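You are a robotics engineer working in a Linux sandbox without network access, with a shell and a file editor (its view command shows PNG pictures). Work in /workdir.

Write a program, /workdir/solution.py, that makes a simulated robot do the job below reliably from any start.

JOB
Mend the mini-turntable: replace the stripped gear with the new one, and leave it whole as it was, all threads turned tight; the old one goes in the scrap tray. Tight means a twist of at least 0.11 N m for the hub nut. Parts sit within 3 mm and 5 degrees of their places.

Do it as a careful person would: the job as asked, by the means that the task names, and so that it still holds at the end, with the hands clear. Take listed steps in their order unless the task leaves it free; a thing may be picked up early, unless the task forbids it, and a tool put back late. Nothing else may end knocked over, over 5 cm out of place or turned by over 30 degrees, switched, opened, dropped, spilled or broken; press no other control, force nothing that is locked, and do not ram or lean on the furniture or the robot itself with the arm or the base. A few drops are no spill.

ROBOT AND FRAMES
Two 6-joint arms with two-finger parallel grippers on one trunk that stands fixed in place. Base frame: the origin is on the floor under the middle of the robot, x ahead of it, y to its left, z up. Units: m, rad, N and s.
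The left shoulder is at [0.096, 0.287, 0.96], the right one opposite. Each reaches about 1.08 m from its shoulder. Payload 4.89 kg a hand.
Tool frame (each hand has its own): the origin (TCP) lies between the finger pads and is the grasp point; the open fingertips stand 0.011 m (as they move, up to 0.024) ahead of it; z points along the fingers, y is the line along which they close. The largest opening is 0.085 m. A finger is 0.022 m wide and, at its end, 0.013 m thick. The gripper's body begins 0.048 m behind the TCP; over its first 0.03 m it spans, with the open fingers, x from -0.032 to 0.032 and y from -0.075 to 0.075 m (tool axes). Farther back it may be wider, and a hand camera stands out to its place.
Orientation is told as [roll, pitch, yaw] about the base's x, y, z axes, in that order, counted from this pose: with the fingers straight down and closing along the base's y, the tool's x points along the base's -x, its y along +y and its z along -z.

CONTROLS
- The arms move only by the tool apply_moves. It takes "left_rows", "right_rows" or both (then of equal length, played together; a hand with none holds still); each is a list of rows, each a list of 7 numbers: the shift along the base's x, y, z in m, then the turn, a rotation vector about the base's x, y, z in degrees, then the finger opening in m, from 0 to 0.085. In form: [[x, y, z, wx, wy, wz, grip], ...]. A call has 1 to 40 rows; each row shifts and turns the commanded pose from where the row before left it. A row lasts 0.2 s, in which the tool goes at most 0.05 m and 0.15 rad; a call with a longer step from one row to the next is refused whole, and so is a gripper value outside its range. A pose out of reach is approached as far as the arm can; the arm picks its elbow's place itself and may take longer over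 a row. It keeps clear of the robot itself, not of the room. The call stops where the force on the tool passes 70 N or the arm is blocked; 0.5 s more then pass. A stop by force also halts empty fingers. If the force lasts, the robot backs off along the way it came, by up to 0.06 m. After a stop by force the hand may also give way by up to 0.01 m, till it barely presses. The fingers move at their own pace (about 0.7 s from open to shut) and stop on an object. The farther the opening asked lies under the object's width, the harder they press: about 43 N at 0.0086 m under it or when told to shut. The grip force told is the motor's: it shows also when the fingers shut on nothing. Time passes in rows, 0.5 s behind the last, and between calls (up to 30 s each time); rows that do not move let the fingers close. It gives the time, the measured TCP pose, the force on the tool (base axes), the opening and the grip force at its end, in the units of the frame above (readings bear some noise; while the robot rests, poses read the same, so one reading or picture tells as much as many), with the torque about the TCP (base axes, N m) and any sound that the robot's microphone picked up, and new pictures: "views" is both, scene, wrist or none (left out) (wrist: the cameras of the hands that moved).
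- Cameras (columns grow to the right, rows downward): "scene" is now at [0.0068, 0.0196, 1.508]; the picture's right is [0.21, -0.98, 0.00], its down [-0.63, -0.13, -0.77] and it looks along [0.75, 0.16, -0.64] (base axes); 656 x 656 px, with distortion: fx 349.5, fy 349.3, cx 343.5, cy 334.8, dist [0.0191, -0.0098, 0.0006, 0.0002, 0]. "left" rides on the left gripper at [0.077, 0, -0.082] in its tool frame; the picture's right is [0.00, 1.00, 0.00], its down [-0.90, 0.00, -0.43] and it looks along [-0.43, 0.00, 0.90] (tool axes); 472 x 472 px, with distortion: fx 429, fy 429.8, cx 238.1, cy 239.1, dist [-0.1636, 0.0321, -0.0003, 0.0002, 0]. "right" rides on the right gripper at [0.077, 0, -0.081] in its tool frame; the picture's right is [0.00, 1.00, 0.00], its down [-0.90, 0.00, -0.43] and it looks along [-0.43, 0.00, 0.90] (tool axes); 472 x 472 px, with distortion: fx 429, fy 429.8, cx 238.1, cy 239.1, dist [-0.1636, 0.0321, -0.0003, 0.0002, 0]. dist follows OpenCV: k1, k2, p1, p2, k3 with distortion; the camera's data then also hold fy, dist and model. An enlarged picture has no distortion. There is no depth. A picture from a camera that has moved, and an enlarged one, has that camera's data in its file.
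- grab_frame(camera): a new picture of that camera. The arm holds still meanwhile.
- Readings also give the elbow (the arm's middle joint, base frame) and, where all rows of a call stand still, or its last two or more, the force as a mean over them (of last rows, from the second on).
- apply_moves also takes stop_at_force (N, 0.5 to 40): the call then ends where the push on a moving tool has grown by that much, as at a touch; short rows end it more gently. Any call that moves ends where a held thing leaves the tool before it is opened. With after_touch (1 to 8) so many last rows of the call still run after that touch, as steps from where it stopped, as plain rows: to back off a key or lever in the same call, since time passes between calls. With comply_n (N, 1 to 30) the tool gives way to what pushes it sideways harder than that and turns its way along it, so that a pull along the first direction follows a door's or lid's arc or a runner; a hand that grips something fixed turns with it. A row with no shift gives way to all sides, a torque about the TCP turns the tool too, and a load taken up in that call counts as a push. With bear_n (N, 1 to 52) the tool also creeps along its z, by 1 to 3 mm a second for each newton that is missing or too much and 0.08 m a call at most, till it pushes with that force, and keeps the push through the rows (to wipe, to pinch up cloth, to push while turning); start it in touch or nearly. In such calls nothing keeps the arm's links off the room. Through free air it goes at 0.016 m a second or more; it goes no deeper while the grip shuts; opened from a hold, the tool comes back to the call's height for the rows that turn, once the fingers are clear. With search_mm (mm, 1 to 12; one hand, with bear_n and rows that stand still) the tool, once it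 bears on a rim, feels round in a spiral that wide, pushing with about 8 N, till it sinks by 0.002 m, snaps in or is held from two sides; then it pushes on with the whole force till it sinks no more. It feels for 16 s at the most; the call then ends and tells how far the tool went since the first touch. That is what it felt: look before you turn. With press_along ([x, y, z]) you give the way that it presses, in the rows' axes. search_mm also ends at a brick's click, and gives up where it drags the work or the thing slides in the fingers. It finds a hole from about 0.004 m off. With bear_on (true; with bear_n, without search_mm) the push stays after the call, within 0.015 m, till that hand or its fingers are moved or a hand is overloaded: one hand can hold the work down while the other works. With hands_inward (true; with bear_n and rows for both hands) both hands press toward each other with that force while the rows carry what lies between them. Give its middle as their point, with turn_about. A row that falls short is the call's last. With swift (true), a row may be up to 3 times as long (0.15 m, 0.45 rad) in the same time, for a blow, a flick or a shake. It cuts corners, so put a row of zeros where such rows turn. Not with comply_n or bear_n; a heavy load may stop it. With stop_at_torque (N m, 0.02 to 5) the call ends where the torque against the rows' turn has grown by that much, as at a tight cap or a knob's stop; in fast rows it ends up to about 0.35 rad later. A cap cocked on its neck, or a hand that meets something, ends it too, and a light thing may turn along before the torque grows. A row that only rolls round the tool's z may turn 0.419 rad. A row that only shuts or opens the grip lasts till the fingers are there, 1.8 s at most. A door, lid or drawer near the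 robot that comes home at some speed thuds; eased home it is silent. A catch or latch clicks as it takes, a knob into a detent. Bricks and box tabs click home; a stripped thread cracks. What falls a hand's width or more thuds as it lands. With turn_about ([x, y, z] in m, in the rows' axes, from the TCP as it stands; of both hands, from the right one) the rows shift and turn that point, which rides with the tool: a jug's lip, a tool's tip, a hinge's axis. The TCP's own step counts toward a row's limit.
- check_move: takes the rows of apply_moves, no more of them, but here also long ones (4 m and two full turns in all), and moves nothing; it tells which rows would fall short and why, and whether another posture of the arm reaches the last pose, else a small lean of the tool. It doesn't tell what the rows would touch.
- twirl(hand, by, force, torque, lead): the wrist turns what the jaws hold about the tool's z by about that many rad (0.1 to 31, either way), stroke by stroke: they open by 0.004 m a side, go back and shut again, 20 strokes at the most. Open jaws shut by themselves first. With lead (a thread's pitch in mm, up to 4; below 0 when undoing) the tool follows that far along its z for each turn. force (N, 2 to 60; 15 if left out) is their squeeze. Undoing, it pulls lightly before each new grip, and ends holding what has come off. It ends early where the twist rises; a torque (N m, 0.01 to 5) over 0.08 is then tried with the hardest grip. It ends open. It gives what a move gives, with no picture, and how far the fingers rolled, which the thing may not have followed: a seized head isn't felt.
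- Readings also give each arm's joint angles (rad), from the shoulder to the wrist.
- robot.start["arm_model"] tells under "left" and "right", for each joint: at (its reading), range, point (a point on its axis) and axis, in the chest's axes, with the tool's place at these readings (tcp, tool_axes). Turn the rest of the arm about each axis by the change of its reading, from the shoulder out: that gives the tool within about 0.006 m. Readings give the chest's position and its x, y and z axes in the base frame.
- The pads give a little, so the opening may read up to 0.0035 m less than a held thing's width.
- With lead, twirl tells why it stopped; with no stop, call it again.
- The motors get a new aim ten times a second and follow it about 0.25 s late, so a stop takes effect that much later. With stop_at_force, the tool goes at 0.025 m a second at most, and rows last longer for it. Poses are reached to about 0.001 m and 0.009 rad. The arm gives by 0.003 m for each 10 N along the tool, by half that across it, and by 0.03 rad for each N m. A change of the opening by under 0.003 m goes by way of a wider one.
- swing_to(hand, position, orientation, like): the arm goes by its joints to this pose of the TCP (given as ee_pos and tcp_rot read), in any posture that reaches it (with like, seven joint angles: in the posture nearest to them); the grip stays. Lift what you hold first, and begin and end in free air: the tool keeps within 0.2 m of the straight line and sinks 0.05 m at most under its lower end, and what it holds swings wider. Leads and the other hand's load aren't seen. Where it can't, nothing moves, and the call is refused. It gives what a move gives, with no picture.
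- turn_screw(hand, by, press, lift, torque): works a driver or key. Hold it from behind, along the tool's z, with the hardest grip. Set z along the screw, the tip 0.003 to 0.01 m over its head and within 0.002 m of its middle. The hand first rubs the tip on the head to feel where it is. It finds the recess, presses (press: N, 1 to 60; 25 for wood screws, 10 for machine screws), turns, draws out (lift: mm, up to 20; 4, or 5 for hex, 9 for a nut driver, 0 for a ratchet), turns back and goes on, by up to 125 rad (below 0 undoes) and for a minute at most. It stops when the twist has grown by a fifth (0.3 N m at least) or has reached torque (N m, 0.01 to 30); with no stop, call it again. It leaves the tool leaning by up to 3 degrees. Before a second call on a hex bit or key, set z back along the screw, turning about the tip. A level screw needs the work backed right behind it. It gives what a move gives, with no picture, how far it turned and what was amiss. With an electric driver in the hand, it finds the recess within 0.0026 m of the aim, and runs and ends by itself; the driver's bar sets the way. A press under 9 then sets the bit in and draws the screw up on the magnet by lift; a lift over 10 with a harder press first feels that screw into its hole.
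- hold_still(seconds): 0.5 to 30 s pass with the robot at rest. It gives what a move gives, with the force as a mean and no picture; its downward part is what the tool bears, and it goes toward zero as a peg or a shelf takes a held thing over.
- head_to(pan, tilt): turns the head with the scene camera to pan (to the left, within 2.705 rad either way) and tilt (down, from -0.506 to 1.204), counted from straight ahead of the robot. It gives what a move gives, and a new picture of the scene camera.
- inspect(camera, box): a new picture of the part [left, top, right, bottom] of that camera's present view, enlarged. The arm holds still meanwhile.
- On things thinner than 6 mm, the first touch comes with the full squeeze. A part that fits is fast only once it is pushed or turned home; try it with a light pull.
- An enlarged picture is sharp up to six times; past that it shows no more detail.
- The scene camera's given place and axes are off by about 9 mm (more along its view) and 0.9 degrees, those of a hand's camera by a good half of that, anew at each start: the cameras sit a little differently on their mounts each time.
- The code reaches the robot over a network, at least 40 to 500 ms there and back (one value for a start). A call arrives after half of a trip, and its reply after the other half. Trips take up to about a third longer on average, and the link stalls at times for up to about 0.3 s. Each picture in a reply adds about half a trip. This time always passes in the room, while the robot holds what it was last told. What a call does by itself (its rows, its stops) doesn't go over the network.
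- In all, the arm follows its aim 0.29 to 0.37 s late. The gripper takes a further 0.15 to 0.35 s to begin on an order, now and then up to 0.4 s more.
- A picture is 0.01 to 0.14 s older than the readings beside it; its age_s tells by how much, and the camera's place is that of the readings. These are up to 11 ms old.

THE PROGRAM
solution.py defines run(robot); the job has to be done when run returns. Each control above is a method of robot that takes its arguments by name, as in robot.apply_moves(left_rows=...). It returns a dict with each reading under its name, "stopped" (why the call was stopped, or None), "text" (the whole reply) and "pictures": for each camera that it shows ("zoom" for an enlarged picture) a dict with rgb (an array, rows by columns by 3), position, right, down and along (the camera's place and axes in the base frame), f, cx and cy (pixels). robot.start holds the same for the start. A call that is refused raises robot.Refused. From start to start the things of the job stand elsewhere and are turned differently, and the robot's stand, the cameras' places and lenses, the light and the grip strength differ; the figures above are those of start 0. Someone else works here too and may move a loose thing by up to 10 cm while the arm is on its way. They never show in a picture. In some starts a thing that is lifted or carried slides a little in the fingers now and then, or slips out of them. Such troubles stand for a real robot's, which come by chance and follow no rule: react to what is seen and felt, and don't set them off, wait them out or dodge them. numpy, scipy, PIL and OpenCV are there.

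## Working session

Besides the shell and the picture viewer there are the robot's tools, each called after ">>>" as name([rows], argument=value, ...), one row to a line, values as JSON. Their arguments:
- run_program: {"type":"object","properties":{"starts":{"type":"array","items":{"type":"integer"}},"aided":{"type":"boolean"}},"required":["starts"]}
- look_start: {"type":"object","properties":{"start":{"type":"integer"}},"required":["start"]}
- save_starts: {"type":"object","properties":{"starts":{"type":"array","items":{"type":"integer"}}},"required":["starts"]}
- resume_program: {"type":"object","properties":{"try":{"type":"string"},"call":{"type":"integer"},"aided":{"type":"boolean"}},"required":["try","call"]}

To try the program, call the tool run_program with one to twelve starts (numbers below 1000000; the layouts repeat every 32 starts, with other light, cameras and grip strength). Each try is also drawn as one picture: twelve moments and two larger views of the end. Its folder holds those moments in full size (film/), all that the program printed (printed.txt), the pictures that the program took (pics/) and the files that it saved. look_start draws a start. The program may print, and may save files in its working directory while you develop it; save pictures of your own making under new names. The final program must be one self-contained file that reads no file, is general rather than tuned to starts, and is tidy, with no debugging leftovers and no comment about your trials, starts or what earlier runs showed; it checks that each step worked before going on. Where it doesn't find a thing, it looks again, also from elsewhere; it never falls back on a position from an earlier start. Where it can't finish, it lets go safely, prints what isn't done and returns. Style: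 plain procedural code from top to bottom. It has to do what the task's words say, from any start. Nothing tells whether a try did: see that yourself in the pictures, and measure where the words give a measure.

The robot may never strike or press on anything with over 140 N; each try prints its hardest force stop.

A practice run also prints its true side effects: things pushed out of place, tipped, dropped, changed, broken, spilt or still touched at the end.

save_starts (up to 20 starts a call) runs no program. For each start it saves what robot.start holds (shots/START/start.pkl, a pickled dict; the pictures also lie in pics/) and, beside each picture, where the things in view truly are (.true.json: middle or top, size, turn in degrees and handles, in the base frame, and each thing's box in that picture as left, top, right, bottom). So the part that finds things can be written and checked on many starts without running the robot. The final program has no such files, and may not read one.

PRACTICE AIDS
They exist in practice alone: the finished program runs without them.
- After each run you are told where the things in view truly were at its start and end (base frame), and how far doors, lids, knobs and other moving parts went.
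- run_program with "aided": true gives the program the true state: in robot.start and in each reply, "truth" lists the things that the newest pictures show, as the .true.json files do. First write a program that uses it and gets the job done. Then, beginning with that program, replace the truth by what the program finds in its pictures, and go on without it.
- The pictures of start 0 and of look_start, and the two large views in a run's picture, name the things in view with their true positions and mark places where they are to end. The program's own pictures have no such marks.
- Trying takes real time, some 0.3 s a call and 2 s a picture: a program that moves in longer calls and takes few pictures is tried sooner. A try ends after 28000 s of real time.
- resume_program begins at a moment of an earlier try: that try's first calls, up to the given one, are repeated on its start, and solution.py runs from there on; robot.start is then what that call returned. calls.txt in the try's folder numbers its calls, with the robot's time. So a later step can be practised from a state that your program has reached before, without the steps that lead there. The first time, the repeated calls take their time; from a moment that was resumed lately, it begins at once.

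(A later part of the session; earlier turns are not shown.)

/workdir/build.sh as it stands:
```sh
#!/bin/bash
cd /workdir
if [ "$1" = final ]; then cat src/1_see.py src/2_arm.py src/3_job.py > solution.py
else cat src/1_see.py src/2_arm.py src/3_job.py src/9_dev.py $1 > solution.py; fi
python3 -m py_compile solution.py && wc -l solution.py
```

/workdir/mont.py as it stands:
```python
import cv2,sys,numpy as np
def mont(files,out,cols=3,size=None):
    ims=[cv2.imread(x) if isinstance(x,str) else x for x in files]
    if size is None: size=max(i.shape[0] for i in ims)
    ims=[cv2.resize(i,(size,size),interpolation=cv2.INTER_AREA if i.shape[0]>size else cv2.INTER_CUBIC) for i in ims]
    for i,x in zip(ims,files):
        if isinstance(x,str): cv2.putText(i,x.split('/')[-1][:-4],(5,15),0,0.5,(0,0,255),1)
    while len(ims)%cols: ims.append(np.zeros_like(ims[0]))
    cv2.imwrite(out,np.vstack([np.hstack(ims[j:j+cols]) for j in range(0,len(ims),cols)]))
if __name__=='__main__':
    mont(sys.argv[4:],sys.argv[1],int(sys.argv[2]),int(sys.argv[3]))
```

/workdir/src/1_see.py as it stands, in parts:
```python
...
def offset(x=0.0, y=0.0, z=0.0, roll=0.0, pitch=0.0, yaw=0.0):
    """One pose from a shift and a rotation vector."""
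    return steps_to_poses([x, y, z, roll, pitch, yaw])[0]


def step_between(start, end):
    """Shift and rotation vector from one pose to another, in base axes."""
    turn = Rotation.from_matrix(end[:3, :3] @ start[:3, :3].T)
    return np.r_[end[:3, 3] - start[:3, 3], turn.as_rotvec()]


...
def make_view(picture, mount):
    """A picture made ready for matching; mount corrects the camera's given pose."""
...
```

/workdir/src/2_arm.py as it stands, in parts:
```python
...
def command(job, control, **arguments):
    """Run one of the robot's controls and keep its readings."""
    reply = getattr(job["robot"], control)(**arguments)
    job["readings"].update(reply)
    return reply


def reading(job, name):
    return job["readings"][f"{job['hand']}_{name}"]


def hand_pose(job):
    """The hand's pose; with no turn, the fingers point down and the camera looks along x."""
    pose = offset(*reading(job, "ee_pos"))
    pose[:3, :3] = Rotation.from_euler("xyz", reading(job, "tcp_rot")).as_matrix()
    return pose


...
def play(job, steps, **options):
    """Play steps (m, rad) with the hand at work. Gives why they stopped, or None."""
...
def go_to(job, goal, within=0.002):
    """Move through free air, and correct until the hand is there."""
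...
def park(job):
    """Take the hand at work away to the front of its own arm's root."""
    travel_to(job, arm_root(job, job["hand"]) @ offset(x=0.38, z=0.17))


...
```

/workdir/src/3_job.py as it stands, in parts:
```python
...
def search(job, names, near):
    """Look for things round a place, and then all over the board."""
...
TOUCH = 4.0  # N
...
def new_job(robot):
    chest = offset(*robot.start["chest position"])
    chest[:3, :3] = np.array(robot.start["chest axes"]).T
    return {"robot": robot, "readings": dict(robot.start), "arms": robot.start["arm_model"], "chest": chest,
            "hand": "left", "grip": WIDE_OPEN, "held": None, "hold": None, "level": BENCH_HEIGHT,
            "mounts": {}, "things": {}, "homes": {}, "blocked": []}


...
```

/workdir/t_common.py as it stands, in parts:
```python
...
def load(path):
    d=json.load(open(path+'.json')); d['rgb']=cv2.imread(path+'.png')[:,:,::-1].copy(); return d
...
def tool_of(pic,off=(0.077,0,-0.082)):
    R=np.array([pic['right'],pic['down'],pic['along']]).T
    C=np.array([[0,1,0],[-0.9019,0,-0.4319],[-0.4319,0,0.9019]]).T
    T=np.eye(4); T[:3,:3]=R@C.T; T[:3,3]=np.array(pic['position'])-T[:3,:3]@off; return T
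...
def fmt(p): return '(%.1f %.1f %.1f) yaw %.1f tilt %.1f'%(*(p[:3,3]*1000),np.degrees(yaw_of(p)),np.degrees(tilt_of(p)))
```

>>> run_program(starts=[4,19,9,1], aided=true)

```text
start 4: the program ran to its end; ended at 799 s after 275 calls; force stops 0; side effects: none; picture: runs/018_start4/film.png
truly, at the start (base frame, m): gear middle [0.479, -0.527, 0.781], turned 170.0 degrees; mini-turntable platter middle [0.6, -0.425, 0.826], turned -90.0 degrees; hub nut middle [0.6, -0.425, 0.844], turned -90.0 degrees; scrap tray top [0.595, -0.585, 0.769], turned 10.0 degrees; scrap tray middle [0.595, -0.585, 0.776], turned 10.0 degrees; mini-turntable base middle [0.6, -0.425, 0.807], turned -90.0 degrees; repair board middle [0.58, -0.425, 0.756], turned -90.0 degrees
truly, at the end (base frame, m): mini-turntable platter middle [0.6, -0.425, 0.826], turned -88.0 degrees; hub nut middle [0.6, -0.425, 0.844], turned 50.0 degrees; stripped gear middle [0.596, -0.588, 0.785], turned -170.0 degrees; scrap tray top [0.595, -0.585, 0.769], turned 10.0 degrees; mini-turntable base middle [0.6, -0.425, 0.807], turned -90.0 degrees; repair board middle [0.58, -0.425, 0.756], turned -90.0 degrees; scrap tray middle [0.595, -0.585, 0.776], turned 10.0 degrees
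26] foot 0.885 yaw -89.0 tilt 0
[219 557s]   axis (601.7 -426.1 764.4) yaw -90.1 tilt 0.0 q[]  TRUE [0.6, -0.425] foot 0.765 yaw -90.0 tilt 0
[223 567s]     apply_moves (601.2 -424.6 844.7) yaw 31.4 tilt 0.0 w 40.9  stopped in row 20 (right hand): the force on the tool changed by as much as was asked; the commanded pose now lies on the row's line, as far along as the tool got 
[223 567s]   release (601.9 -425.7 814.3) yaw -88.6 tilt 0.0 [0.2, 0.0, 0.8]
[227 571s]   confirm platter True (601.5 -425.9 814.2) yaw -88.6 tilt 0.0 q[0.83]  TRUE [0.601, -0.425] foot 0.815 yaw -88.0 tilt 0
[227 571s] CARRY nut spindle
[229 574s]   confirm nut True (551.9 -290.6 764.4) yaw -90.0 tilt 0.0 q[0.87]  TRUE [0.551, -0.29] foot 0.765 yaw 46.0 tilt 0
nut: the fingers did not get hold of it; trying again
[239 588s]   confirm nut False (516.1 -248.4 764.4) yaw -90.0 tilt 0.0 q[0.0, 0.91]  TRUE [0.515, -0.247] foot 0.765 yaw 46.0 tilt 0
[241 591s]   confirm nut True (516.0 -248.4 764.4) yaw -90.0 tilt 0.0 q[0.91]  TRUE [0.515, -0.247] foot 0.765 yaw 46.0 tilt 0
[244 596s]   shut right (515.5 -248.0 789.9) yaw 30.1 tilt 0.1 w 23.6 35.4
[248 602s]   hold was (0.2 -0.0 -25.5) yaw -120.0 tilt 0.0
[248 602s]   hold True (0.0 -1.5 -25.5) yaw -120.0 tilt 0.0 q[0.9, 0.81] => (601.5 -428.4 913.4) yaw -89.8 tilt 0.1  TRUE [0.6, -0.428] foot 0.914 yaw 45.0 tilt 0
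[248 602s]   axis (601.7 -426.1 764.4) yaw -90.1 tilt 0.0 q[0.81]  TRUE [0.6, -0.425] foot 0.765 yaw -90.0 tilt 0
[252 609s]     apply_moves (600.1 -425.2 868.1) yaw 30.3 tilt 0.3 w 23.6  stopped in row 7 (right hand): the force on the tool changed by as much as was asked; the commanded pose now lies on the row's line, as far along as the tool got 
[252 609s]   release (600.9 -426.5 842.6) yaw -89.7 tilt 0.3 [0.6, -0.2, -1.6]
[256 613s]   confirm nut True (603.6 -424.7 836.4) yaw -89.7 tilt 0.0 q[0.86]  TRUE [0.6, -0.425] foot 0.843 yaw 45.0 tilt 0
[256 613s] TIGHTEN
[258 615s]   confirm nut True (604.0 -425.9 836.4) yaw -89.7 tilt 0.0 q[0.85]  TRUE [0.6, -0.425] foot 0.843 yaw 45.0 tilt 0
[263 676s]     twirl (600.0 -425.2 867.1) yaw -82.4 tilt 0.1 w 35.9 13.998 None 
[265 734s]     twirl (599.9 -425.2 864.3) yaw -82.8 tilt 0.5 w 35.5 13.998 None 
[268 789s]     twirl (600.3 -424.9 863.2) yaw -25.5 tilt 0.3 w 35.8 9.669 the twist at the wrist rose to the torque asked for 
[271 792s]   confirm nut True (601.2 -425.9 836.4) yaw -89.7 tilt 0.0 q[0.87]  TRUE [0.6, -0.425] foot 0.837 yaw 50.0 tilt 0
real 798 s, cpu 52 s, calls 275

start 19: the program ran to its end; ended at 1090 s after 376 calls; force stops 0; side effects: none; picture: runs/018_start19/film.png
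truly, at the start (base frame, m): gear middle [0.846, -0.103, 0.781], turned -135.0 degrees; mini-turntable platter middle [0.866, 0.053, 0.826], turned -45.0 degrees; hub nut middle [0.866, 0.053, 0.844], turned -45.0 degrees; scrap tray top [1.061, -0.142, 0.769], turned -45.0 degrees; yellow painting t-shirt middle [0.735, 0.547, 0.784]; mini-turntable base middle [0.866, 0.053, 0.807], turned -45.0 degrees; repair board middle [0.852, 0.039, 0.756], turned -45.0 degrees
truly, at the end (base frame, m): mini-turntable platter middle [0.867, 0.053, 0.826], turned -47.0 degrees; hub nut middle [0.866, 0.053, 0.844], turned -73.0 degrees; stripped gear middle [1.063, -0.143, 0.785], turned 16.0 degrees; scrap tray top [1.061, -0.142, 0.769], turned -45.0 degrees
 
[328 854s]     apply_moves (867.1 52.4 852.9) yaw -47.6 tilt 0.2 w 40.7  stopped in row 4 (left hand): the force on the tool changed by as much as was asked; the commanded pose now lies on the row's line, as far along as the tool got 
[330 858s]     apply_moves (867.2 52.5 853.0) yaw -18.4 tilt 0.2 w 40.7  stopped in row 3 (left hand): the force on the tool changed by as much as was asked; the commanded pose now lies on the row's line, as far along as the tool got 
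[332 861s]     apply_moves (868.5 52.7 846.1) yaw -17.8 tilt 0.4 w 40.7  stopped in row 6 (left hand): the force on the tool changed by as much as was asked; the commanded pose now lies on the row's line, as far along as the tool got 
[332 861s]   release (868.3 54.0 815.7) yaw -47.8 tilt 0.4 [-4.7, -0.2, -0.1]
[336 867s]   confirm platter True (867.8 53.9 815.3) yaw -47.8 tilt 0.0 q[0.9]  TRUE [0.866, 0.053] foot 0.815 yaw -47.0 tilt 0
[336 867s] CARRY nut spindle
[339 871s]   confirm nut True (736.1 113.9 765.5) yaw -45.2 tilt 0.0 q[0.89]  TRUE [0.735, 0.113] foot 0.765 yaw -80.0 tilt 0
[343 879s]   shut left (736.9 112.5 791.9) yaw -14.8 tilt 0.1 w 24.2 35.1
[347 886s]   hold was (-1.1 0.0 -26.4) yaw -30.0 tilt 0.0
[347 886s]   hold True (-0.5 1.0 -26.4) yaw -30.0 tilt 0.0 q[0.87, 0.9] => (868.8 53.3 913.1) yaw -45.4 tilt 0.1  TRUE [0.867, 0.053] foot 0.913 yaw -80.0 tilt 1
[347 886s]   axis (867.8 53.7 765.5) yaw -45.1 tilt 0.0 q[0.91]  TRUE [0.866, 0.053] foot 0.765 yaw -45.0 tilt 0
[351 894s]     apply_moves (868.2 52.7 870.3) yaw -15.3 tilt 0.1 w 24.2  stopped in row 6 (left hand): the force on the tool changed by as much as was asked; the commanded pose now lies on the row's line, as far along as the tool got 
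[351 894s]   release (868.0 53.9 843.9) yaw -45.3 tilt 0.1 [1.6, -0.2, 0.6]
[355 899s]   confirm nut True (869.1 53.5 840.6) yaw -45.3 tilt 0.0 q[0.88]  TRUE [0.866, 0.053] foot 0.843 yaw -80.0 tilt 0
[355 899s] TIGHTEN
[357 901s]   confirm nut True (870.4 53.0 837.5) yaw -45.3 tilt 0.0 q[0.88]  TRUE [0.866, 0.053] foot 0.843 yaw -80.0 tilt 0
[363 964s]     twirl (866.3 53.7 866.0) yaw -106.9 tilt 0.3 w 35.5 13.998 None 
[365 1021s]     twirl (866.6 53.4 864.4) yaw -106.7 tilt 0.6 w 35.8 13.998 None 
[368 1075s]     twirl (866.6 53.2 864.1) yaw 16.9 tilt 0.9 w 35.8 9.582 the twist at the wrist rose to the torque asked for 
[371 1078s]   confirm nut True (867.5 54.0 837.5) yaw -45.3 tilt 0.0 q[0.89]  TRUE [0.866, 0.053] foot 0.837 yaw -73.0 tilt 0
real 1030 s, cpu 66 s, calls 376

start 9: the program ran to its end; ended at 902 s after 439 calls; force stops 0; side effects: none; picture: runs/018_start9/film.png
truly, at the start (base frame, m): gear middle [0.83, -0.18, 0.781], turned -49.0 degrees; mini-turntable platter middle [0.796, 0.053, 0.826], turned -45.0 degrees; hub nut middle [0.796, 0.053, 0.844], turned -45.0 degrees; scrap tray top [0.99, -0.142, 0.769], turned -45.0 degrees; mini-turntable base middle [0.796, 0.053, 0.807], turned -45.0 degrees; repair board middle [0.781, 0.039, 0.756], turned -45.0 degrees
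truly, at the end (base frame, m): gear middle [0.796, 0.052, 0.806], turned -47.0 degrees; gear bridge middle [0.714, 0.174, 0.776], turned -42.0 degrees; slip ring middle [0.727, 0.191, 0.769], turned -46.0 degrees; mini-turntable platter middle [0.561, 0.173, 0.776], turned -45.0 degrees; hub nut middle [0.666, 0.115, 0.772], turned -166.0 degrees; stripped gear middle [0.991, -0.139, 0.785], turned 75.0 degrees; scrap tray top [0.99, -0.142, 0.769], turned -45.0 degrees; yellow painting t-shirt middle [0.664, 0.547, 0.784]
ped in row 3 (left hand): the force on the tool changed by as much as was asked; the commanded pose now lies on the row's line, as far along as the tool got 
[376 795s]     apply_moves (794.9 52.5 850.6) yaw -14.8 tilt 0.0 w 19.8  stopped in row 3 (left hand): the force on the tool changed by as much as was asked; the commanded pose now lies on the row's line, as far along as the tool got 
[378 799s]     apply_moves (794.7 52.8 837.4) yaw -15.2 tilt 0.4 w 19.8  stopped in row 9 (left hand): the force on the tool changed by as much as was asked; the commanded pose now lies on the row's line, as far along as the tool got 
[380 801s]     apply_moves (794.9 52.7 838.1) yaw -12.3 tilt 0.2 w 19.8  stopped in row 4 (left hand): the force on the tool changed by as much as was asked; the commanded pose now lies on the row's line, as far along as the tool got 
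[382 804s]     apply_moves (794.6 52.6 828.4) yaw -17.6 tilt 0.4 w 19.8  stopped in row 7 (left hand): the force on the tool changed by as much as was asked; the commanded pose now lies on the row's line, as far along as the tool got 
[382 804s]   release (796.3 51.1 791.1) yaw -47.6 tilt 0.4 [-3.7, 0.8, 1.5]
[386 809s]   confirm new gear True (795.7 50.8 791.0) yaw -46.8 tilt 0.0 q[0.57]  TRUE [0.796, 0.052] foot 0.79 yaw -47.0 tilt 0
[386 809s] CARRY bridge spindle
[389 813s]   confirm bridge True (656.7 284.6 766.0) yaw -45.0 tilt 0.0 q[0.77]  TRUE [0.657, 0.286] foot 0.765 yaw -45.0 tilt 0
[393 821s]   shut left (657.1 286.5 785.5) yaw -44.9 tilt 0.0 w 54.2 45.0
[396 827s]     apply_moves (729.4 163.9 902.8) yaw -44.9 tilt 0.2 w 20.4  stopped in row 6 (left hand): the held thing left the tool; the commanded pose is now the measured one ['heard: thud']
bridge: it slipped out of the fingers; trying again
[403 836s] search bridge (716.4 171.4 766.0) yaw -41.2 tilt 0.0 q[0.6, 0.28, 0.0, 0.29]  TRUE [0.714, 0.174] foot 0.773 yaw -42.0 tilt 0
bridge: no hand can get at it; trying again
bridge: no hand can get at it; trying again
bridge: no hand can get at it; trying again
bridge: no hand can get at it; trying again
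bridge: no hand can get at it; trying again
bridge: no hand can get at it; trying again
bridge: no hand can get at it; trying again
bridge: no hand can get at it; trying again
bridge: no hand can get at it; trying again
bridge: no hand can get at it; trying again
bridge: no hand can get at it; trying again
Not done: the hand is held down
Not done: the hand is held down
real 854 s, cpu 85 s, calls 439

start 1: the program ran to its end; ended at 984 s after 326 calls; force stops 0; side effects: none; picture: runs/018_start1/film.png
truly, at the start (base frame, m): gear middle [0.874, -0.085, 0.781], turned 144.0 degrees; mini-turntable platter middle [0.796, 0.124, 0.826], turned -45.0 degrees; hub nut middle [0.796, 0.124, 0.844], turned -45.0 degrees; scrap tray top [0.99, -0.071, 0.769], turned -45.0 degrees; mini-turntable base middle [0.796, 0.124, 0.807], turned -45.0 degrees; repair board middle [0.781, 0.109, 0.756], turned -45.0 degrees
truly, at the end (base frame, m): mini-turntable platter middle [0.796, 0.124, 0.826], turned -41.0 degrees; hub nut middle [0.796, 0.124, 0.844], turned 167.0 degrees; stripped gear middle [0.987, -0.068, 0.785], turned -136.0 degrees; scrap tray top [0.99, -0.071, 0.769], turned -45.0 degrees
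46s]     apply_moves (793.6 125.3 853.0) yaw -42.3 tilt 0.3 w 40.5  stopped in row 3 (left hand): the force on the tool changed by as much as was asked; the commanded pose now lies on the row's line, as far along as the tool got 
[281 749s]     apply_moves (793.3 124.9 852.8) yaw -12.9 tilt 0.2 w 40.5  stopped in row 3 (left hand): the force on the tool changed by as much as was asked; the commanded pose now lies on the row's line, as far along as the tool got 
[283 753s]     apply_moves (793.5 124.6 845.9) yaw -12.4 tilt 0.0 w 40.5  stopped in row 6 (left hand): the force on the tool changed by as much as was asked; the commanded pose now lies on the row's line, as far along as the tool got 
[283 753s]   release (795.6 124.8 815.7) yaw -42.4 tilt 0.0 [-0.7, 0.9, 0.6]
[287 758s]   confirm platter True (795.5 125.2 815.6) yaw -42.4 tilt 0.0 q[0.89]  TRUE [0.796, 0.124] foot 0.815 yaw -42.0 tilt 0
[287 758s] CARRY nut spindle
[289 761s]   confirm nut True (662.4 186.6 765.8) yaw -45.1 tilt 0.0 q[0.91]  TRUE [0.664, 0.185] foot 0.765 yaw 165.0 tilt 0
[293 769s]   shut left (662.9 187.6 792.1) yaw -15.0 tilt 0.3 w 24.1 35.0
[297 775s]   hold was (-0.1 0.0 -26.3) yaw -30.0 tilt 0.0
[297 775s]   hold True (0.7 1.1 -26.3) yaw -30.0 tilt 0.0 q[0.87, 0.88] => (797.1 125.1 914.9) yaw -45.4 tilt 0.3  TRUE [0.798, 0.124] foot 0.914 yaw 164.0 tilt 0
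[297 775s]   axis (795.5 125.2 765.8) yaw -45.2 tilt 0.0 q[0.89]  TRUE [0.796, 0.124] foot 0.765 yaw -45.0 tilt 0
[301 784s]     apply_moves (794.5 124.3 870.5) yaw -15.6 tilt 0.4 w 24.1  stopped in row 7 (left hand): the force on the tool changed by as much as was asked; the commanded pose now lies on the row's line, as far along as the tool got 
[301 784s]   release (795.5 125.4 844.2) yaw -45.6 tilt 0.4 [0.1, -0.3, 0.1]
[305 788s]   confirm nut True (797.7 124.6 837.8) yaw -45.6 tilt 0.0 q[0.9]  TRUE [0.796, 0.124] foot 0.843 yaw 164.0 tilt 0
[305 788s] TIGHTEN
[307 791s]   confirm nut True (795.8 125.1 842.6) yaw -45.6 tilt 0.0 q[0.9]  TRUE [0.796, 0.124] foot 0.843 yaw 164.0 tilt 0
[312 853s]     twirl (795.2 123.9 868.4) yaw -103.7 tilt 0.7 w 36.9 13.998 None 
[315 913s]     twirl (795.5 124.3 866.9) yaw -104.2 tilt 0.5 w 35.5 13.998 None 
[319 970s]     twirl (796.0 124.0 864.2) yaw 18.4 tilt 0.9 w 35.4 9.529 the twist at the wrist rose to the torque asked for 
[322 974s]   confirm nut True (794.9 125.1 837.8) yaw -45.6 tilt 0.0 q[0.88]  TRUE [0.796, 0.124] foot 0.837 yaw 167.0 tilt 0
real 956 s, cpu 58 s, calls 326
```

```bash
ls /workdir/runs
```

```text
002_start1
004_start0
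005_start0
006_start0
007_start0
008_start0
009_start0
010_start0
011_start0
012_start0
013_start0
014_start0
015_start0
016_start0
017_start0
018_start1
018_start19
018_start4
018_start9
```

```bash
cd /workdir && cat > lg.sh <<'EOF'
#!/bin/bash
sed -e 's/stopped in row [0-9]* ([a-z]* hand): the force on the tool changed.*got/TOUCH/' -e 's/apply_moves/mv/' -e 's/tilt 0.0 //g' "$@" | cut -c1-190
EOF
chmod +x lg.sh; ./lg.sh runs/018_start9/printed.txt | head -190
```

```text
[1 1s] board (771.8 62.4 765.0) yaw -45.2 q[0.47, 0.36, 0.54, 0.37, 0.82]
[20 40s] calibrated left (795.4 51.4 766.0) yaw -45.2 [-0.8  1.9 -4.2  4.8 -2.   0.3] q[0.92, 0.91, 0.91, 0.87, 0.91]  TRUE [0.796, 0.053] foot 0.837 yaw -45.0 tilt 0
[27 50s] search new gear (829.9 -180.9 766.0) yaw -48.5 q[0.02, 0.91, 0.64, 0.56, 0.42]  TRUE [0.83, -0.18] foot 0.765 yaw -49.0 tilt 0
[27 50s] search tray (989.1 -142.8 766.0) yaw -45.2 q[]  TRUE [0.99, -0.142] foot 0.765 yaw -45.0 tilt 0
[27 50s] UNDO
[30 55s]   confirm nut True (795.6 51.3 838.0) yaw -45.0 q[0.88]  TRUE [0.796, 0.053] foot 0.837 yaw -45.0 tilt 0
[36 127s]     twirl (794.8 53.1 866.9) yaw 133.9 tilt 0.4 w 35.2 -12.235 None 
[40 202s]     twirl (794.9 52.4 868.1) yaw 55.5 tilt 0.5 w 35.6 -13.998 None 
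[43 260s]     twirl (795.0 53.0 874.5) yaw 133.2 tilt 0.4 w 24.0 -12.217 it has come off its thread and is still held 
[44 260s]   shut left (795.0 53.0 874.5) yaw 133.2 tilt 0.4 w 24.0 44.0
[44 260s] CARRY nut board
[49 270s]   hold was (0.0 0.0 -26.0) yaw 0.0 tilt 0.0
[49 270s]   hold True (0.6 -1.0 -26.0) yaw 0.0 q[0.87, 0.88] => (663.5 111.1 880.2) yaw -45.0 tilt 0.2  TRUE [0.663, 0.113] foot 0.879 yaw -166.0 tilt 0
[53 277s]   release (665.9 113.2 766.0) yaw -45.4 tilt 0.2 [0.5, -1.3, 2.3]
[59 284s]   confirm nut True (665.3 113.4 766.0) yaw -45.4 q[0.88]  TRUE [0.666, 0.115] foot 0.765 yaw -166.0 tilt 0
[59 284s] CARRY platter board
[62 289s]   confirm platter True (794.8 51.2 815.8) yaw -45.0 q[0.9]  TRUE [0.795, 0.053] foot 0.815 yaw -45.0 tilt 0
[65 295s]   shut left (793.7 52.7 844.9) yaw -14.9 tilt 0.2 w 40.7 44.8
[70 304s]   hold was (1.3 0.0 -29.1) yaw -30.0 tilt 0.0
[70 304s]   hold True (1.6 -1.5 -29.1) yaw -30.0 q[0.87, 0.83] => (561.2 169.4 877.6) yaw -44.9 tilt 0.2  TRUE [0.561, 0.171] foot 0.877 yaw -45.0 tilt 0
[73 311s]     mv (559.5 173.1 795.3) yaw -15.4 tilt 0.3 w 40.7  TOUCH 
[73 311s]   release (560.5 171.1 766.2) yaw -45.4 tilt 0.3 [-0.7, -0.6, -0.8]
[78 317s]   confirm platter True (560.5 171.2 766.0) yaw -45.4 q[0.94]  TRUE [0.561, 0.173] foot 0.765 yaw -45.0 tilt 0
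[78 317s] CARRY ring board
[80 320s]   confirm ring True (794.9 51.1 808.0) yaw -45.0 q[0.8]  TRUE [0.795, 0.052] foot 0.807 yaw -45.0 tilt 0
[85 328s]   shut left (795.7 51.5 829.5) yaw -14.9 tilt 0.3 w 53.9 44.2
[90 336s]   hold was (-0.8 0.0 -21.5) yaw -30.0 tilt 0.0
[90 336s]   hold True (-0.6 -1.3 -21.5) yaw -30.0 q[0.74, 0.85] => (728.3 189.1 885.6) yaw -45.0 tilt 0.1  TRUE [0.728, 0.191] foot 0.884 yaw -45.0 tilt 1
[94 344s]     mv (727.2 190.3 788.0) yaw -15.0 tilt 0.2 w 53.9  TOUCH 
[94 344s]   release (726.3 189.2 766.5) yaw -45.0 tilt 0.2 [0.3, -0.9, 0.7]
[99 349s]   confirm ring True (726.1 189.4 766.0) yaw -45.0 q[0.87]  TRUE [0.726, 0.191] foot 0.765 yaw -46.0 tilt 0
[99 349s] CARRY bridge board
[102 353s]   confirm bridge True (794.5 51.0 802.0) yaw -45.0 q[0.89]  TRUE [0.795, 0.052] foot 0.801 yaw -45.0 tilt 0
[106 362s]   shut left (795.4 51.7 822.6) yaw -45.1 tilt 0.2 w 53.9 44.7
[111 370s]   hold was (-0.1 0.0 -20.6) yaw 0.0 tilt 0.0
[111 370s]   hold True (0.3 -1.0 -20.6) yaw 0.0 q[0.87, 0.88] => (654.4 284.1 885.2) yaw -45.1 tilt 0.1  TRUE [0.655, 0.285] foot 0.884 yaw -45.0 tilt 0
[114 377s]     mv (657.0 286.0 786.8) yaw -45.1 tilt 0.1 w 53.9  TOUCH 
[114 377s]   release (656.5 285.1 766.2) yaw -45.1 tilt 0.1 [0.1, -0.2, 0.3]
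[119 383s]   confirm bridge True (656.9 284.8 766.0) yaw -45.0 q[0.76]  TRUE [0.657, 0.286] foot 0.765 yaw -45.0 tilt 0
[119 383s] CARRY old gear tray
[123 390s]   confirm old gear True (794.8 51.0 791.0) yaw -47.3 q[0.47]  TRUE [0.794, 0.051] foot 0.79 yaw -48.0 tilt 0
[128 398s]   shut left (795.9 51.7 827.8) yaw -17.4 tilt 0.4 w 20.0 45.3
[133 406s]   hold was (-0.8 0.0 -36.8) yaw -30.0 tilt 0.0
[133 406s]   hold False (-0.7 -1.6 -36.8) yaw -30.0 q[0.63, 0.52] => (703.3 -42.4 870.4) yaw -45.0 tilt 0.3  TRUE [0.702, -0.042] foot 0.869 yaw -45.0 tilt 1
[137 413s]     mv (702.3 -40.9 803.0) yaw -15.0 tilt 0.3 w 20.0  TOUCH 
[137 413s]   release (701.2 -42.1 766.2) yaw -45.0 tilt 0.3 [0.3, -0.2, 0.9]
[142 419s]   confirm old gear True (701.2 -42.2 766.0) yaw -44.9 q[0.62]  TRUE [0.7, -0.042] foot 0.765 yaw -45.0 tilt 0
[162 469s] calibrated right (701.8 -42.0 764.4) yaw -45.1 [-0.8 -0.6  1.5 -7.3  6.  -5.2] q[0.1, 0.59, 0.0, 0.0, 0.0]  TRUE [0.666, 0.115] foot 0.765 yaw -166.0 tilt 0
[165 475s]   confirm old gear True (702.1 -41.7 764.4) yaw -45.2 q[0.62]  TRUE [0.7, -0.042] foot 0.765 yaw -45.0 tilt 0
[170 483s]   shut right (704.8 -37.2 802.6) yaw 45.1 tilt 23.1 w 20.4 45.2
[176 494s]   hold was (10.2 -0.0 -37.2) yaw -90.0 tilt 22.9
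[176 494s]   hold False (13.0 -0.7 -36.7) yaw -90.4 tilt 19.9 q[0.3, 0.54] => (958.6 -133.6 867.3) yaw 74.7 tilt 4.0  TRUE [0.959, -0.135] foot 0.868 yaw 74.0 tilt 4
[176 494s]   tray True (989.0 -141.4 766.0) yaw -45.1 q[0.83]  TRUE [0.99, -0.142] foot 0.765 yaw -45.0 tilt 0
[179 501s]   release (989.2 -138.6 768.1) yaw 74.7 tilt 0.5 [1.5, 0.7, 0.3]
[184 506s]   confirm old gear True (990.1 -139.6 770.0) yaw 74.8 q[0.65]  TRUE [0.991, -0.139] foot 0.769 yaw 75.0 tilt 0
[184 506s] CARRY new gear spindle
[187 514s]   confirm new gear True (830.0 -181.6 766.0) yaw -48.8 q[0.57]  TRUE [0.83, -0.18] foot 0.765 yaw -49.0 tilt 0
[192 522s]   shut right (829.0 -181.7 802.6) yaw 41.1 w 19.8 45.3
[198 530s]   hold was (0.8 -0.0 -36.6) yaw -90.0 tilt 0.0
[198 530s]   hold False (-0.1 -1.6 -36.6) yaw -90.0 q[0.54, 0.36] => (703.3 -43.2 869.1) yaw -44.8 tilt 0.4  TRUE [0.704, -0.041] foot 0.868 yaw -45.0 tilt 0
[202 538s]   release (700.5 -37.7 765.9) yaw -45.2 tilt 0.1 [0.0, -0.6, 3.1]
[207 543s]   confirm new gear True (700.8 -37.0 766.0) yaw -45.3 q[0.52]  TRUE [0.701, -0.035] foot 0.765 yaw -45.0 tilt 0
[211 553s]   confirm new gear True (700.8 -36.7 766.0) yaw -45.2 q[0.64]  TRUE [0.701, -0.035] foot 0.765 yaw -45.0 tilt 0
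[216 561s]   shut left (699.9 -38.5 800.0) yaw -15.0 tilt 0.3 w 20.2 44.8
[221 568s]   hold was (0.5 0.0 -34.0) yaw -30.0 tilt 0.0
[221 568s]   hold False (0.6 -1.9 -34.0) yaw -30.0 q[0.62, 0.39] => (795.4 48.9 871.4) yaw -45.5 tilt 0.4  TRUE [0.795, 0.051] foot 0.87 yaw -46.0 tilt 1
new gear: it has slid in the fingers; trying again
[225 574s]   hold was (0.6 -1.9 -34.0) yaw -30.0 tilt 0.0
[225 574s]   hold True (0.4 -1.3 -34.0) yaw -30.0 q[0.65, 0.65] => (702.9 -38.7 870.2) yaw -44.9 tilt 0.4  TRUE [0.703, -0.037] foot 0.869 yaw -45.0 tilt 1
[229 581s]     mv (701.4 -38.3 799.9) yaw -14.9 tilt 0.1 w 20.2  TOUCH 
[229 581s]   release (701.4 -39.6 765.9) yaw -44.9 tilt 0.1 [-0.2, 0.7, 0.6]
[234 586s]   confirm new gear True (701.2 -40.3 766.0) yaw -44.8 q[0.66]  TRUE [0.701, -0.039] foot 0.765 yaw -45.0 tilt 0
[240 595s]   confirm new gear True (701.2 -40.2 766.0) yaw -44.8 q[0.65]  TRUE [0.701, -0.039] foot 0.765 yaw -45.0 tilt 0
[245 603s]   shut left (699.1 -39.5 803.8) yaw -14.9 tilt 0.2 w 20.3 44.3
[250 610s]   hold was (2.2 0.0 -37.8) yaw -30.0 tilt 0.0
[250 610s]   hold False (2.5 -1.7 -37.8) yaw -30.0 q[0.61, 0.53] => (795.3 48.9 869.7) yaw -44.8 tilt 0.2  TRUE [0.795, 0.051] foot 0.868 yaw -45.0 tilt 0
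new gear: it has slid in the fingers; trying again
[254 616s]   hold was (2.5 -1.7 -37.8) yaw -30.0 tilt 0.0
[254 616s]   hold True (2.5 -1.5 -37.8) yaw -30.0 q[0.68, 0.67] => (702.3 -39.9 867.9) yaw -44.9 tilt 0.3  TRUE [0.702, -0.038] foot 0.867 yaw -45.0 tilt 0
[257 622s]   release (705.1 -40.8 766.0) yaw -45.4 tilt 0.1 [0.6, -0.1, 3.4]
[262 627s]   confirm new gear True (705.0 -40.8 766.0) yaw -45.3 q[0.66]  TRUE [0.705, -0.039] foot 0.765 yaw -45.0 tilt 0
[267 634s]   confirm new gear True (704.8 -40.8 766.0) yaw -45.3 q[0.66]  TRUE [0.705, -0.039] foot 0.765 yaw -45.0 tilt 0
[272 643s]   shut left (705.9 -41.0 800.9) yaw -15.4 tilt 0.1 w 19.6 45.6
[277 649s]   hold was (-1.0 0.0 -34.9) yaw -30.0 tilt 0.0
[277 649s]   hold False (-1.1 -1.7 -34.9) yaw -30.0 q[0.59, 0.45] => (795.5 50.1 870.8) yaw -44.8 tilt 0.5  TRUE [0.796, 0.052] foot 0.87 yaw -45.0 tilt 0
new gear: it has slid in the fingers; trying again
[281 655s]   hold was (-1.1 -1.7 -34.9) yaw -30.0 tilt 0.0
[281 655s]   hold True (-1.4 -1.2 -34.9) yaw -30.0 q[0.66, 0.67] => (701.9 -41.4 870.8) yaw -44.9 tilt 0.2  TRUE [0.702, -0.04] foot 0.869 yaw -45.0 tilt 0
[284 662s]   release (705.2 -39.4 766.1) yaw -45.4 tilt 0.2 [-0.3, -0.9, 3.3]
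[289 667s]   confirm new gear True (705.5 -40.0 766.0) yaw -45.3 q[0.65]  TRUE [0.706, -0.039] foot 0.765 yaw -45.0 tilt 0
[294 674s]   confirm new gear True (705.7 -40.0 766.0) yaw -45.2 q[0.67]  TRUE [0.706, -0.039] foot 0.765 yaw -45.0 tilt 0
[299 682s]   shut left (705.1 -37.3 802.9) yaw -15.4 tilt 0.2 w 19.9 45.1
[305 690s]   hold was (1.2 0.0 -36.9) yaw -30.0 tilt 0.0
[305 690s]   hold False (3.5 -0.9 -36.9) yaw -30.0 q[0.36, 0.5] => (798.2 50.0 869.5) yaw -44.9 tilt 0.4  TRUE [0.796, 0.051] foot 0.873 yaw -45.0 tilt 0
new gear: it has slid in the fingers; trying again
[310 697s]   hold was (3.5 -0.9 -36.9) yaw -30.0 tilt 0.0
[310 697s]   hold False (1.9 -1.3 -33.3) yaw -30.0 tilt 0.6 q[0.0, 0.7] => (701.1 -40.5 872.9) yaw -45.4 tilt 0.8  TRUE [0.701, -0.039] foot 0.873 yaw -45.0 tilt 0
[314 704s]   release (701.4 -41.0 765.6) yaw -44.9 tilt 0.1 [-0.1, 0.3, -0.5]
[319 710s]   confirm new gear True (700.5 -41.2 766.0) yaw -44.9 q[0.66]  TRUE [0.701, -0.04] foot 0.765 yaw -45.0 tilt 0
[324 717s]   confirm new gear True (700.5 -41.2 766.0) yaw -44.9 q[0.64]  TRUE [0.701, -0.04] foot 0.765 yaw -45.0 tilt 0
[329 725s]   shut left (699.5 -41.8 803.2) yaw -14.9 tilt 0.5 w 20.1 44.7
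[333 730s]   hold was (0.9 0.0 -37.2) yaw -30.0 tilt 0.0
[333 730s]   hold False (0.4 -2.0 -37.2) yaw -30.0 q[0.59, 0.53] => (796.0 48.9 868.2) yaw -45.0  TRUE [0.797, 0.051] foot 0.867 yaw -45.0 tilt 1
new gear: it has slid in the fingers; trying again
[337 736s]   hold was (0.4 -2.0 -37.2) yaw -30.0 tilt 0.0
[337 736s]   hold True (1.0 -1.5 -37.2) yaw -30.0 q[0.64, 0.63] => (703.2 -41.9 869.0) yaw -45.5  TRUE [0.703, -0.04] foot 0.868 yaw -46.0 tilt 1
[340 743s]   release (704.1 -41.1 766.3) yaw -45.0 tilt 0.2 [0.2, -0.4, 1.7]
[345 748s]   confirm new gear True (703.6 -40.7 766.0) yaw -45.1 q[0.64]  TRUE [0.704, -0.039] foot 0.765 yaw -45.0 tilt 0
[350 755s]   confirm new gear True (703.4 -40.7 766.0) yaw -45.1 q[0.66]  TRUE [0.704, -0.039] foot 0.765 yaw -45.0 tilt 0
[355 764s]   shut left (702.2 -39.8 803.3) yaw -15.0 tilt 0.5 w 19.8 44.9
[360 770s]   hold was (1.2 0.0 -37.3) yaw -30.0 tilt 0.0
[360 770s]   hold True (2.0 -1.2 -37.3) yaw -30.0 q[0.6, 0.54] => (796.9 50.3 867.6) yaw -45.4 tilt 0.3  TRUE [0.797, 0.052] foot 0.866 yaw -45.0 tilt 1
[360 770s]   axis (795.3 51.1 766.0) yaw -45.0 q[0.92]  TRUE [0.795, 0.053] foot 0.765 yaw -45.0 tilt 0
[364 779s]     mv (793.5 52.9 869.1) yaw -15.4 tilt 0.3 w 19.8  TOUCH 
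[366 782s]     mv (793.8 53.0 854.3) yaw -14.9 tilt 0.3 w 19.8  TOUCH 
[368 785s]     mv (794.2 52.7 854.4) yaw -15.0 tilt 0.2 w 19.8  TOUCH 
[370 788s]     mv (794.6 52.8 850.5) yaw -14.9 tilt 0.3 w 19.8  TOUCH 
[372 790s]     mv (795.0 52.6 849.5) yaw -15.2 tilt 0.8 w 19.8  TOUCH 
[374 793s]     mv (794.7 52.6 849.4) yaw -15.2 tilt 0.2 w 19.8  TOUCH 
[376 795s]     mv (794.9 52.5 850.6) yaw -14.8 w 19.8  TOUCH 
[378 799s]     mv (794.7 52.8 837.4) yaw -15.2 tilt 0.4 w 19.8  TOUCH 
[380 801s]     mv (794.9 52.7 838.1) yaw -12.3 tilt 0.2 w 19.8  TOUCH 
[382 804s]     mv (794.6 52.6 828.4) yaw -17.6 tilt 0.4 w 19.8  TOUCH 
[382 804s]   release (796.3 51.1 791.1) yaw -47.6 tilt 0.4 [-3.7, 0.8, 1.5]
[386 809s]   confirm new gear True (795.7 50.8 791.0) yaw -46.8 q[0.57]  TRUE [0.796, 0.052] foot 0.79 yaw -47.0 tilt 0
[386 809s] CARRY bridge spindle
[389 813s]   confirm bridge True (656.7 284.6 766.0) yaw -45.0 q[0.77]  TRUE [0.657, 0.286] foot 0.765 yaw -45.0 tilt 0
[393 821s]   shut left (657.1 286.5 785.5) yaw -44.9 w 54.2 45.0
[396 827s]     mv (729.4 163.9 902.8) yaw -44.9 tilt 0.2 w 20.4  stopped in row 6 (left hand): the held thing left the tool; the commanded pose is now the measured one ['heard: thud']
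bridge: it slipped out of the fingers; trying again
[403 836s] search bridge (716.4 171.4 766.0) yaw -41.2 q[0.6, 0.28, 0.0, 0.29]  TRUE [0.714, 0.174] foot 0.773 yaw -42.0 tilt 0
bridge: no hand can get at it; trying again
bridge: no hand can get at it; trying again
bridge: no hand can get at it; trying again
bridge: no hand can get at it; trying again
bridge: no hand can get at it; trying again
bridge: no hand can get at it; trying again
bridge: no hand can get at it; trying again
bridge: no hand can get at it; trying again
bridge: no hand can get at it; trying again
bridge: no hand can get at it; trying again
bridge: no hand can get at it; trying again
Not done: the hand is held down
Not done: the hand is held down
real 854 s, cpu 85 s, calls 439
```

```bash
cd /workdir && cat > t_off.py <<'EOF'
from t_common import *
import re
for run in ('015_start0','017_start0','018_start9','018_start1','018_start19','018_start4'):
    print(run)
    files=sorted(glob.glob(f'runs/{run}/pics/*.json'))
    files=[f for f in files if 'true' not in f and 'scene' not in f]
    T=[(f,tool_of(json.load(open(f)))@np.diag([-1.,1,-1,1])) for f in files]
    for l in open(f'runs/{run}/printed.txt'):
        m=re.search(r'hold \w+ \((\S+) (\S+) (\S+)\) yaw (\S+) tilt (\S+) .*=> \((\S+) (\S+) (\S+)\) yaw (\S+) tilt (\S+)',l)
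        if m:
            v=[float(x) for x in m.groups()]
            if v[4]>1: continue
            hand=offset(*np.array(v[5:8])/1000,yaw=np.radians(v[8]))@np.linalg.inv(offset(*np.array(v[:3])/1000,yaw=np.radians(v[3])))
            f,t=min(T,key=lambda p:np.linalg.norm(step_between(p[1],hand)*[1,1,1,.05,.05,.05]))
            print('  ',os.path.basename(f),fmt(hand),'cam-derived minus hand',np.round((t[:3,3]-hand[:3,3])*1000,1),'hold y',v[1])
EOF
python3 t_off.py | head -90; cat runs/017_start0/pics/$(ls runs/017_start0/pics | grep json | grep -v true | head -1)
```

```text
015_start0
   046_left.json (663.9 326.6 904.2) yaw -44.9 tilt 0.0 cam-derived minus hand [-0.8 -0.8 -0.5] hold y -1.2
   065_left.json (562.1 383.8 904.9) yaw -15.1 tilt 0.0 cam-derived minus hand [-0.6 -0.5 -0.1] hold y -0.6
   083_left.json (727.4 403.1 905.5) yaw -15.3 tilt 0.0 cam-derived minus hand [-0.6 -1.  -0.4] hold y -1.0
   100_left.json (654.5 497.8 904.9) yaw -45.3 tilt 0.0 cam-derived minus hand [-0.7 -0.8 -0.2] hold y -1.0
   119_left.json (701.7 173.7 904.2) yaw -15.2 tilt 0.0 cam-derived minus hand [-0.2 -0.7  0.1] hold y -0.8
017_start0
   161_left.json (795.8 264.4 904.2) yaw -17.3 tilt 0.0 cam-derived minus hand [-0.6 -0.6 -0.6] hold y -0.7
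   190_left.json (795.3 264.0 904.8) yaw -44.9 tilt 0.0 cam-derived minus hand [0.3 0.1 0.1] hold y -0.7
   199_left.json (795.1 262.9 905.3) yaw -15.1 tilt 0.0 cam-derived minus hand [-0.6 -0.9 -0.3] hold y -0.8
   218_left.json (795.0 262.8 914.2) yaw -15.1 tilt 0.0 cam-derived minus hand [-0.6 -0.9 -0.4] hold y -0.9
   243_left.json (794.7 263.2 939.6) yaw 147.2 tilt 0.0 cam-derived minus hand [-0.   0.1  0.3] hold y 1.1
018_start9
   061_left.json (663.8 112.2 906.2) yaw -45.0 tilt 0.0 cam-derived minus hand [ 0.  -1.4  0.1] hold y -1.0
   084_left.json (560.0 171.3 906.7) yaw -14.9 tilt 0.0 cam-derived minus hand [-0.1 -1.4 -0.1] hold y -1.5
   106_left.json (729.2 190.2 907.1) yaw -15.0 tilt 0.0 cam-derived minus hand [-0.  -1.3 -0.2] hold y -1.3
   129_left.json (654.9 285.0 905.8) yaw -45.1 tilt 0.0 cam-derived minus hand [ 0.2 -1.3 -0.3] hold y -1.0
   375_left.json (704.4 -41.0 907.2) yaw -15.0 tilt 0.0 cam-derived minus hand [-0.3 -0.2 -1.2] hold y -1.6
   222_right.json (702.2 -42.0 905.7) yaw 45.2 tilt 0.0 cam-derived minus hand [ 0.6 -1.5 -1.3] hold y -1.6
   391_left.json (795.3 50.9 905.4) yaw -15.5 tilt 0.0 cam-derived minus hand [ 0.3 -0.2 -0.4] hold y -1.9
   250_left.json (702.8 -37.3 904.2) yaw -14.9 tilt 0.0 cam-derived minus hand [-0.2 -1.3 -0.4] hold y -1.3
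   277_left.json (793.3 51.2 907.5) yaw -14.8 tilt 0.0 cam-derived minus hand [-0.  -1.4 -0.3] hold y -1.7
   281_left.json (700.3 -37.8 905.7) yaw -14.9 tilt 0.0 cam-derived minus hand [ 0.2 -1.4 -0.1] hold y -1.5
   305_left.json (797.0 51.5 905.7) yaw -14.8 tilt 0.0 cam-derived minus hand [-0.5 -1.6 -0.2] hold y -1.7
   375_left.json (703.6 -40.6 905.7) yaw -14.9 tilt 0.0 cam-derived minus hand [ 0.5 -0.6  0.3] hold y -1.2
   334_left.json (795.0 51.8 906.4) yaw -14.9 tilt 0.0 cam-derived minus hand [-0.2 -1.7 -0.5] hold y -0.9
   281_left.json (699.6 -38.7 906.2) yaw -15.4 tilt 0.0 cam-derived minus hand [ 0.8 -0.4 -0.6] hold y -1.3
   391_left.json (796.1 50.9 905.4) yaw -15.0 tilt 0.0 cam-derived minus hand [-0.5 -0.3 -0.4] hold y -2.0
   367_left.json (702.6 -40.2 906.2) yaw -15.5 tilt 0.0 cam-derived minus hand [ 0.  -1.5  0.1] hold y -1.5
   391_left.json (795.3 52.0 904.9) yaw -15.4 tilt 0.0 cam-derived minus hand [ 0.4 -1.3  0.1] hold y -1.2
018_start1
   057_left.json (664.5 186.1 905.8) yaw -45.2 tilt 0.0 cam-derived minus hand [-0.4  0.8 -0.1] hold y 0.3
   076_left.json (563.4 245.8 906.0) yaw -15.0 tilt 0.0 cam-derived minus hand [-0.6  1.2 -0.2] hold y 1.1
   096_left.json (728.5 263.6 906.6) yaw -14.9 tilt 0.0 cam-derived minus hand [-0.5  1.7 -0.2] hold y 1.5
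   117_left.json (655.6 358.7 905.7) yaw -44.9 tilt 0.0 cam-derived minus hand [-0.3  1.  -0.3] hold y 0.4
   190_left.json (703.2 34.3 905.1) yaw -15.4 tilt 0.0 cam-derived minus hand [-0.5 -1.1  0.2] hold y 0.9
   087_left.json (794.8 126.2 904.9) yaw -15.3 tilt 0.0 cam-derived minus hand [-0.1  0.6 -0.3] hold y 0.9
   223_left.json (795.3 127.4 906.0) yaw -45.2 tilt 0.0 cam-derived minus hand [-0.3  1.3 -0.5] hold y 0.6
   242_left.json (795.1 123.6 906.3) yaw -14.9 tilt 0.0 cam-derived minus hand [-0.5  1.4 -0.2] hold y 1.1
   318_left.json (793.6 124.9 916.1) yaw -12.4 tilt 0.0 cam-derived minus hand [0.4 0.8 0.4] hold y 0.7
   328_left.json (796.1 124.2 941.2) yaw -15.4 tilt 0.0 cam-derived minus hand [-0.5  1.5 -0.1] hold y 1.1
018_start19
   053_left.json (737.1 112.3 906.7) yaw -44.8 tilt 0.0 cam-derived minus hand [ 1.   0.6 -0.3] hold y 1.3
   074_left.json (634.6 173.6 905.3) yaw -15.0 tilt 0.0 cam-derived minus hand [ 1.1  0.7 -0.4] hold y 1.2
   103_left.json (800.8 190.4 904.0) yaw -15.2 tilt 0.0 cam-derived minus hand [-1.   0.5  0.3] hold y 1.1
   115_left.json (724.7 286.5 907.0) yaw -45.4 tilt 0.0 cam-derived minus hand [ 1.3  0.4 -0.2] hold y 1.4
   134_left.json (774.8 -39.9 906.6) yaw -15.0 tilt 0.0 cam-derived minus hand [ 1.   1.  -0.1] hold y 1.4
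   292_left.json (869.2 53.3 905.7) yaw -15.0 tilt 0.0 cam-derived minus hand [0.1 0.9 0.1] hold y 1.0
   252_left.json (868.1 53.7 906.6) yaw -45.2 tilt 0.0 cam-derived minus hand [1.  1.  0.1] hold y 1.5
   292_left.json (868.2 53.5 905.9) yaw -14.7 tilt 0.0 cam-derived minus hand [ 1.1  0.7 -0.1] hold y 1.2
   368_left.json (868.5 54.1 914.9) yaw -17.7 tilt 0.0 cam-derived minus hand [ 0.9 -0.6  0.1] hold y 1.3
   380_left.json (869.0 52.2 939.5) yaw -15.4 tilt 0.0 cam-derived minus hand [1.4 0.5 0. ] hold y 1.0
018_start4
   048_right.json (550.1 -289.6 904.8) yaw -90.1 tilt 0.0 cam-derived minus hand [ 1.1 -0.4 -0.9] hold y 1.0
   067_right.json (521.1 -176.6 906.1) yaw -0.1 tilt 0.0 cam-derived minus hand [ 0.8 -0.7 -1.2] hold y -0.9
   086_right.json (651.4 -280.8 904.2) yaw -60.3 tilt 0.0 cam-derived minus hand [ 0.7 -0.7 -1. ] hold y 0.1
   105_right.json (666.3 -159.6 903.3) yaw -90.2 tilt 0.0 cam-derived minus hand [ 1.  -0.9 -1.1] hold y 0.9
   166_right.json (597.3 -586.1 903.5) yaw -80.3 tilt 0.0 cam-derived minus hand [ 1.  -0.7 -0.9] hold y 0.9
   115_right.json (600.8 -425.5 905.1) yaw 0.1 tilt 0.0 cam-derived minus hand [ 0.2 -0.2 -1.2] hold y -0.9
   207_right.json (601.5 -426.7 905.5) yaw 89.7 tilt 0.0 cam-derived minus hand [ 1.  -0.7 -1.1] hold y -1.2
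   232_right.json (601.7 -424.7 904.4) yaw -30.1 tilt 0.0 cam-derived minus hand [-0.2 -1.1 -0.8] hold y -0.2
   243_right.json (600.9 -425.8 915.0) yaw 30.9 tilt 0.0 cam-derived minus hand [ 1.1 -0.7 -1. ] hold y -1.3
   273_right.json (600.7 -427.1 938.9) yaw 30.2 tilt 0.0 cam-derived minus hand [ 0.9 -1.1 -0.8] hold y -1.5
{"position": [0.9908, 0.0739, 1.0115], "right": [0.2861, -0.9581, 0.0196], "down": [-0.9582, -0.2859, 0.0109], "along": [-0.0049, -0.0219, -0.9997], "f": 429.0, "cx": 238.1, "cy": 239.1, "fy": 429.8, "dist": [-0.1636, 0.0321, -0.0003, 0.0002, 0], "model": "radial", "age_s": 0.046}
```

```bash
cd /workdir && cat > r_probe.py <<'EOF'

def run(robot):
    job = new_job(robot)
    out = open('probe.txt', 'w')
    P = lambda *a: print(*a, file=out)
    def cam():
        pic = command(job, 'grab_frame', camera='left')['pictures']['left']
        return make_view(pic, np.eye(4))['frame']
    lens = np.linalg.inv(hand_pose(job)) @ make_view(robot.start['pictures']['left'], np.eye(4))['frame']
    P('lens', np.round(lens, 4))
    job['hand'] = 'right'; park(job); job['hand'] = 'left'
    for yaw, pitch in ((0, 0), (1.3, 0), (2.4, 0.2), (-1.3, -0.2), (-0.26, 0)):
        go_to(job, offset(0.79, 0.05, 0.98, yaw=yaw) @ offset(pitch=pitch))
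        a = hand_pose(job); c = cam(); command(job, 'hold_still', seconds=0.5)
        P('cam-hand', yaw, np.round(step_between(a @ lens, c) * 1000, 1), 'creep', np.round(step_between(a, hand_pose(job)) * 1000, 1))
    def seq(tag, steps, **o):
        start = hand_pose(job); tot = np.zeros(6)
        P(tag)
        for rows in steps:
            rows = np.array(rows, float, ndmin=2)
            play(job, rows, **o); tot += rows.sum(0)
            P('  cmd', np.round(tot[:3] * 1000, 1), 'err', np.round((step_between(start, hand_pose(job)) - tot) * 1000, 1), reading(job, 'joint angles'))
    z = lambda d: [0, 0, d, 0, 0, 0]
    seq('down', [z(-0.004)] * 12)
    seq('up', [z(0.004)] * 6)
    seq('x', [[0.0005, 0, 0, 0, 0, 0]] * 8 + [[-0.0005, 0, 0, 0, 0, 0]] * 8)
    seq('y', [[0, 0.0005, 0, 0, 0, 0]] * 8 + [[0, -0.0005, 0, 0, 0, 0]] * 8)
    seq('still', [[z(0)] * 3] * 3)
    seq('feel', [[z(-0.002)] * 10, [z(0.002)] * 10] * 2, stop_at_force=4)
    out.close()
EOF
./build.sh r_probe.py
```

```text
1323 solution.py
```

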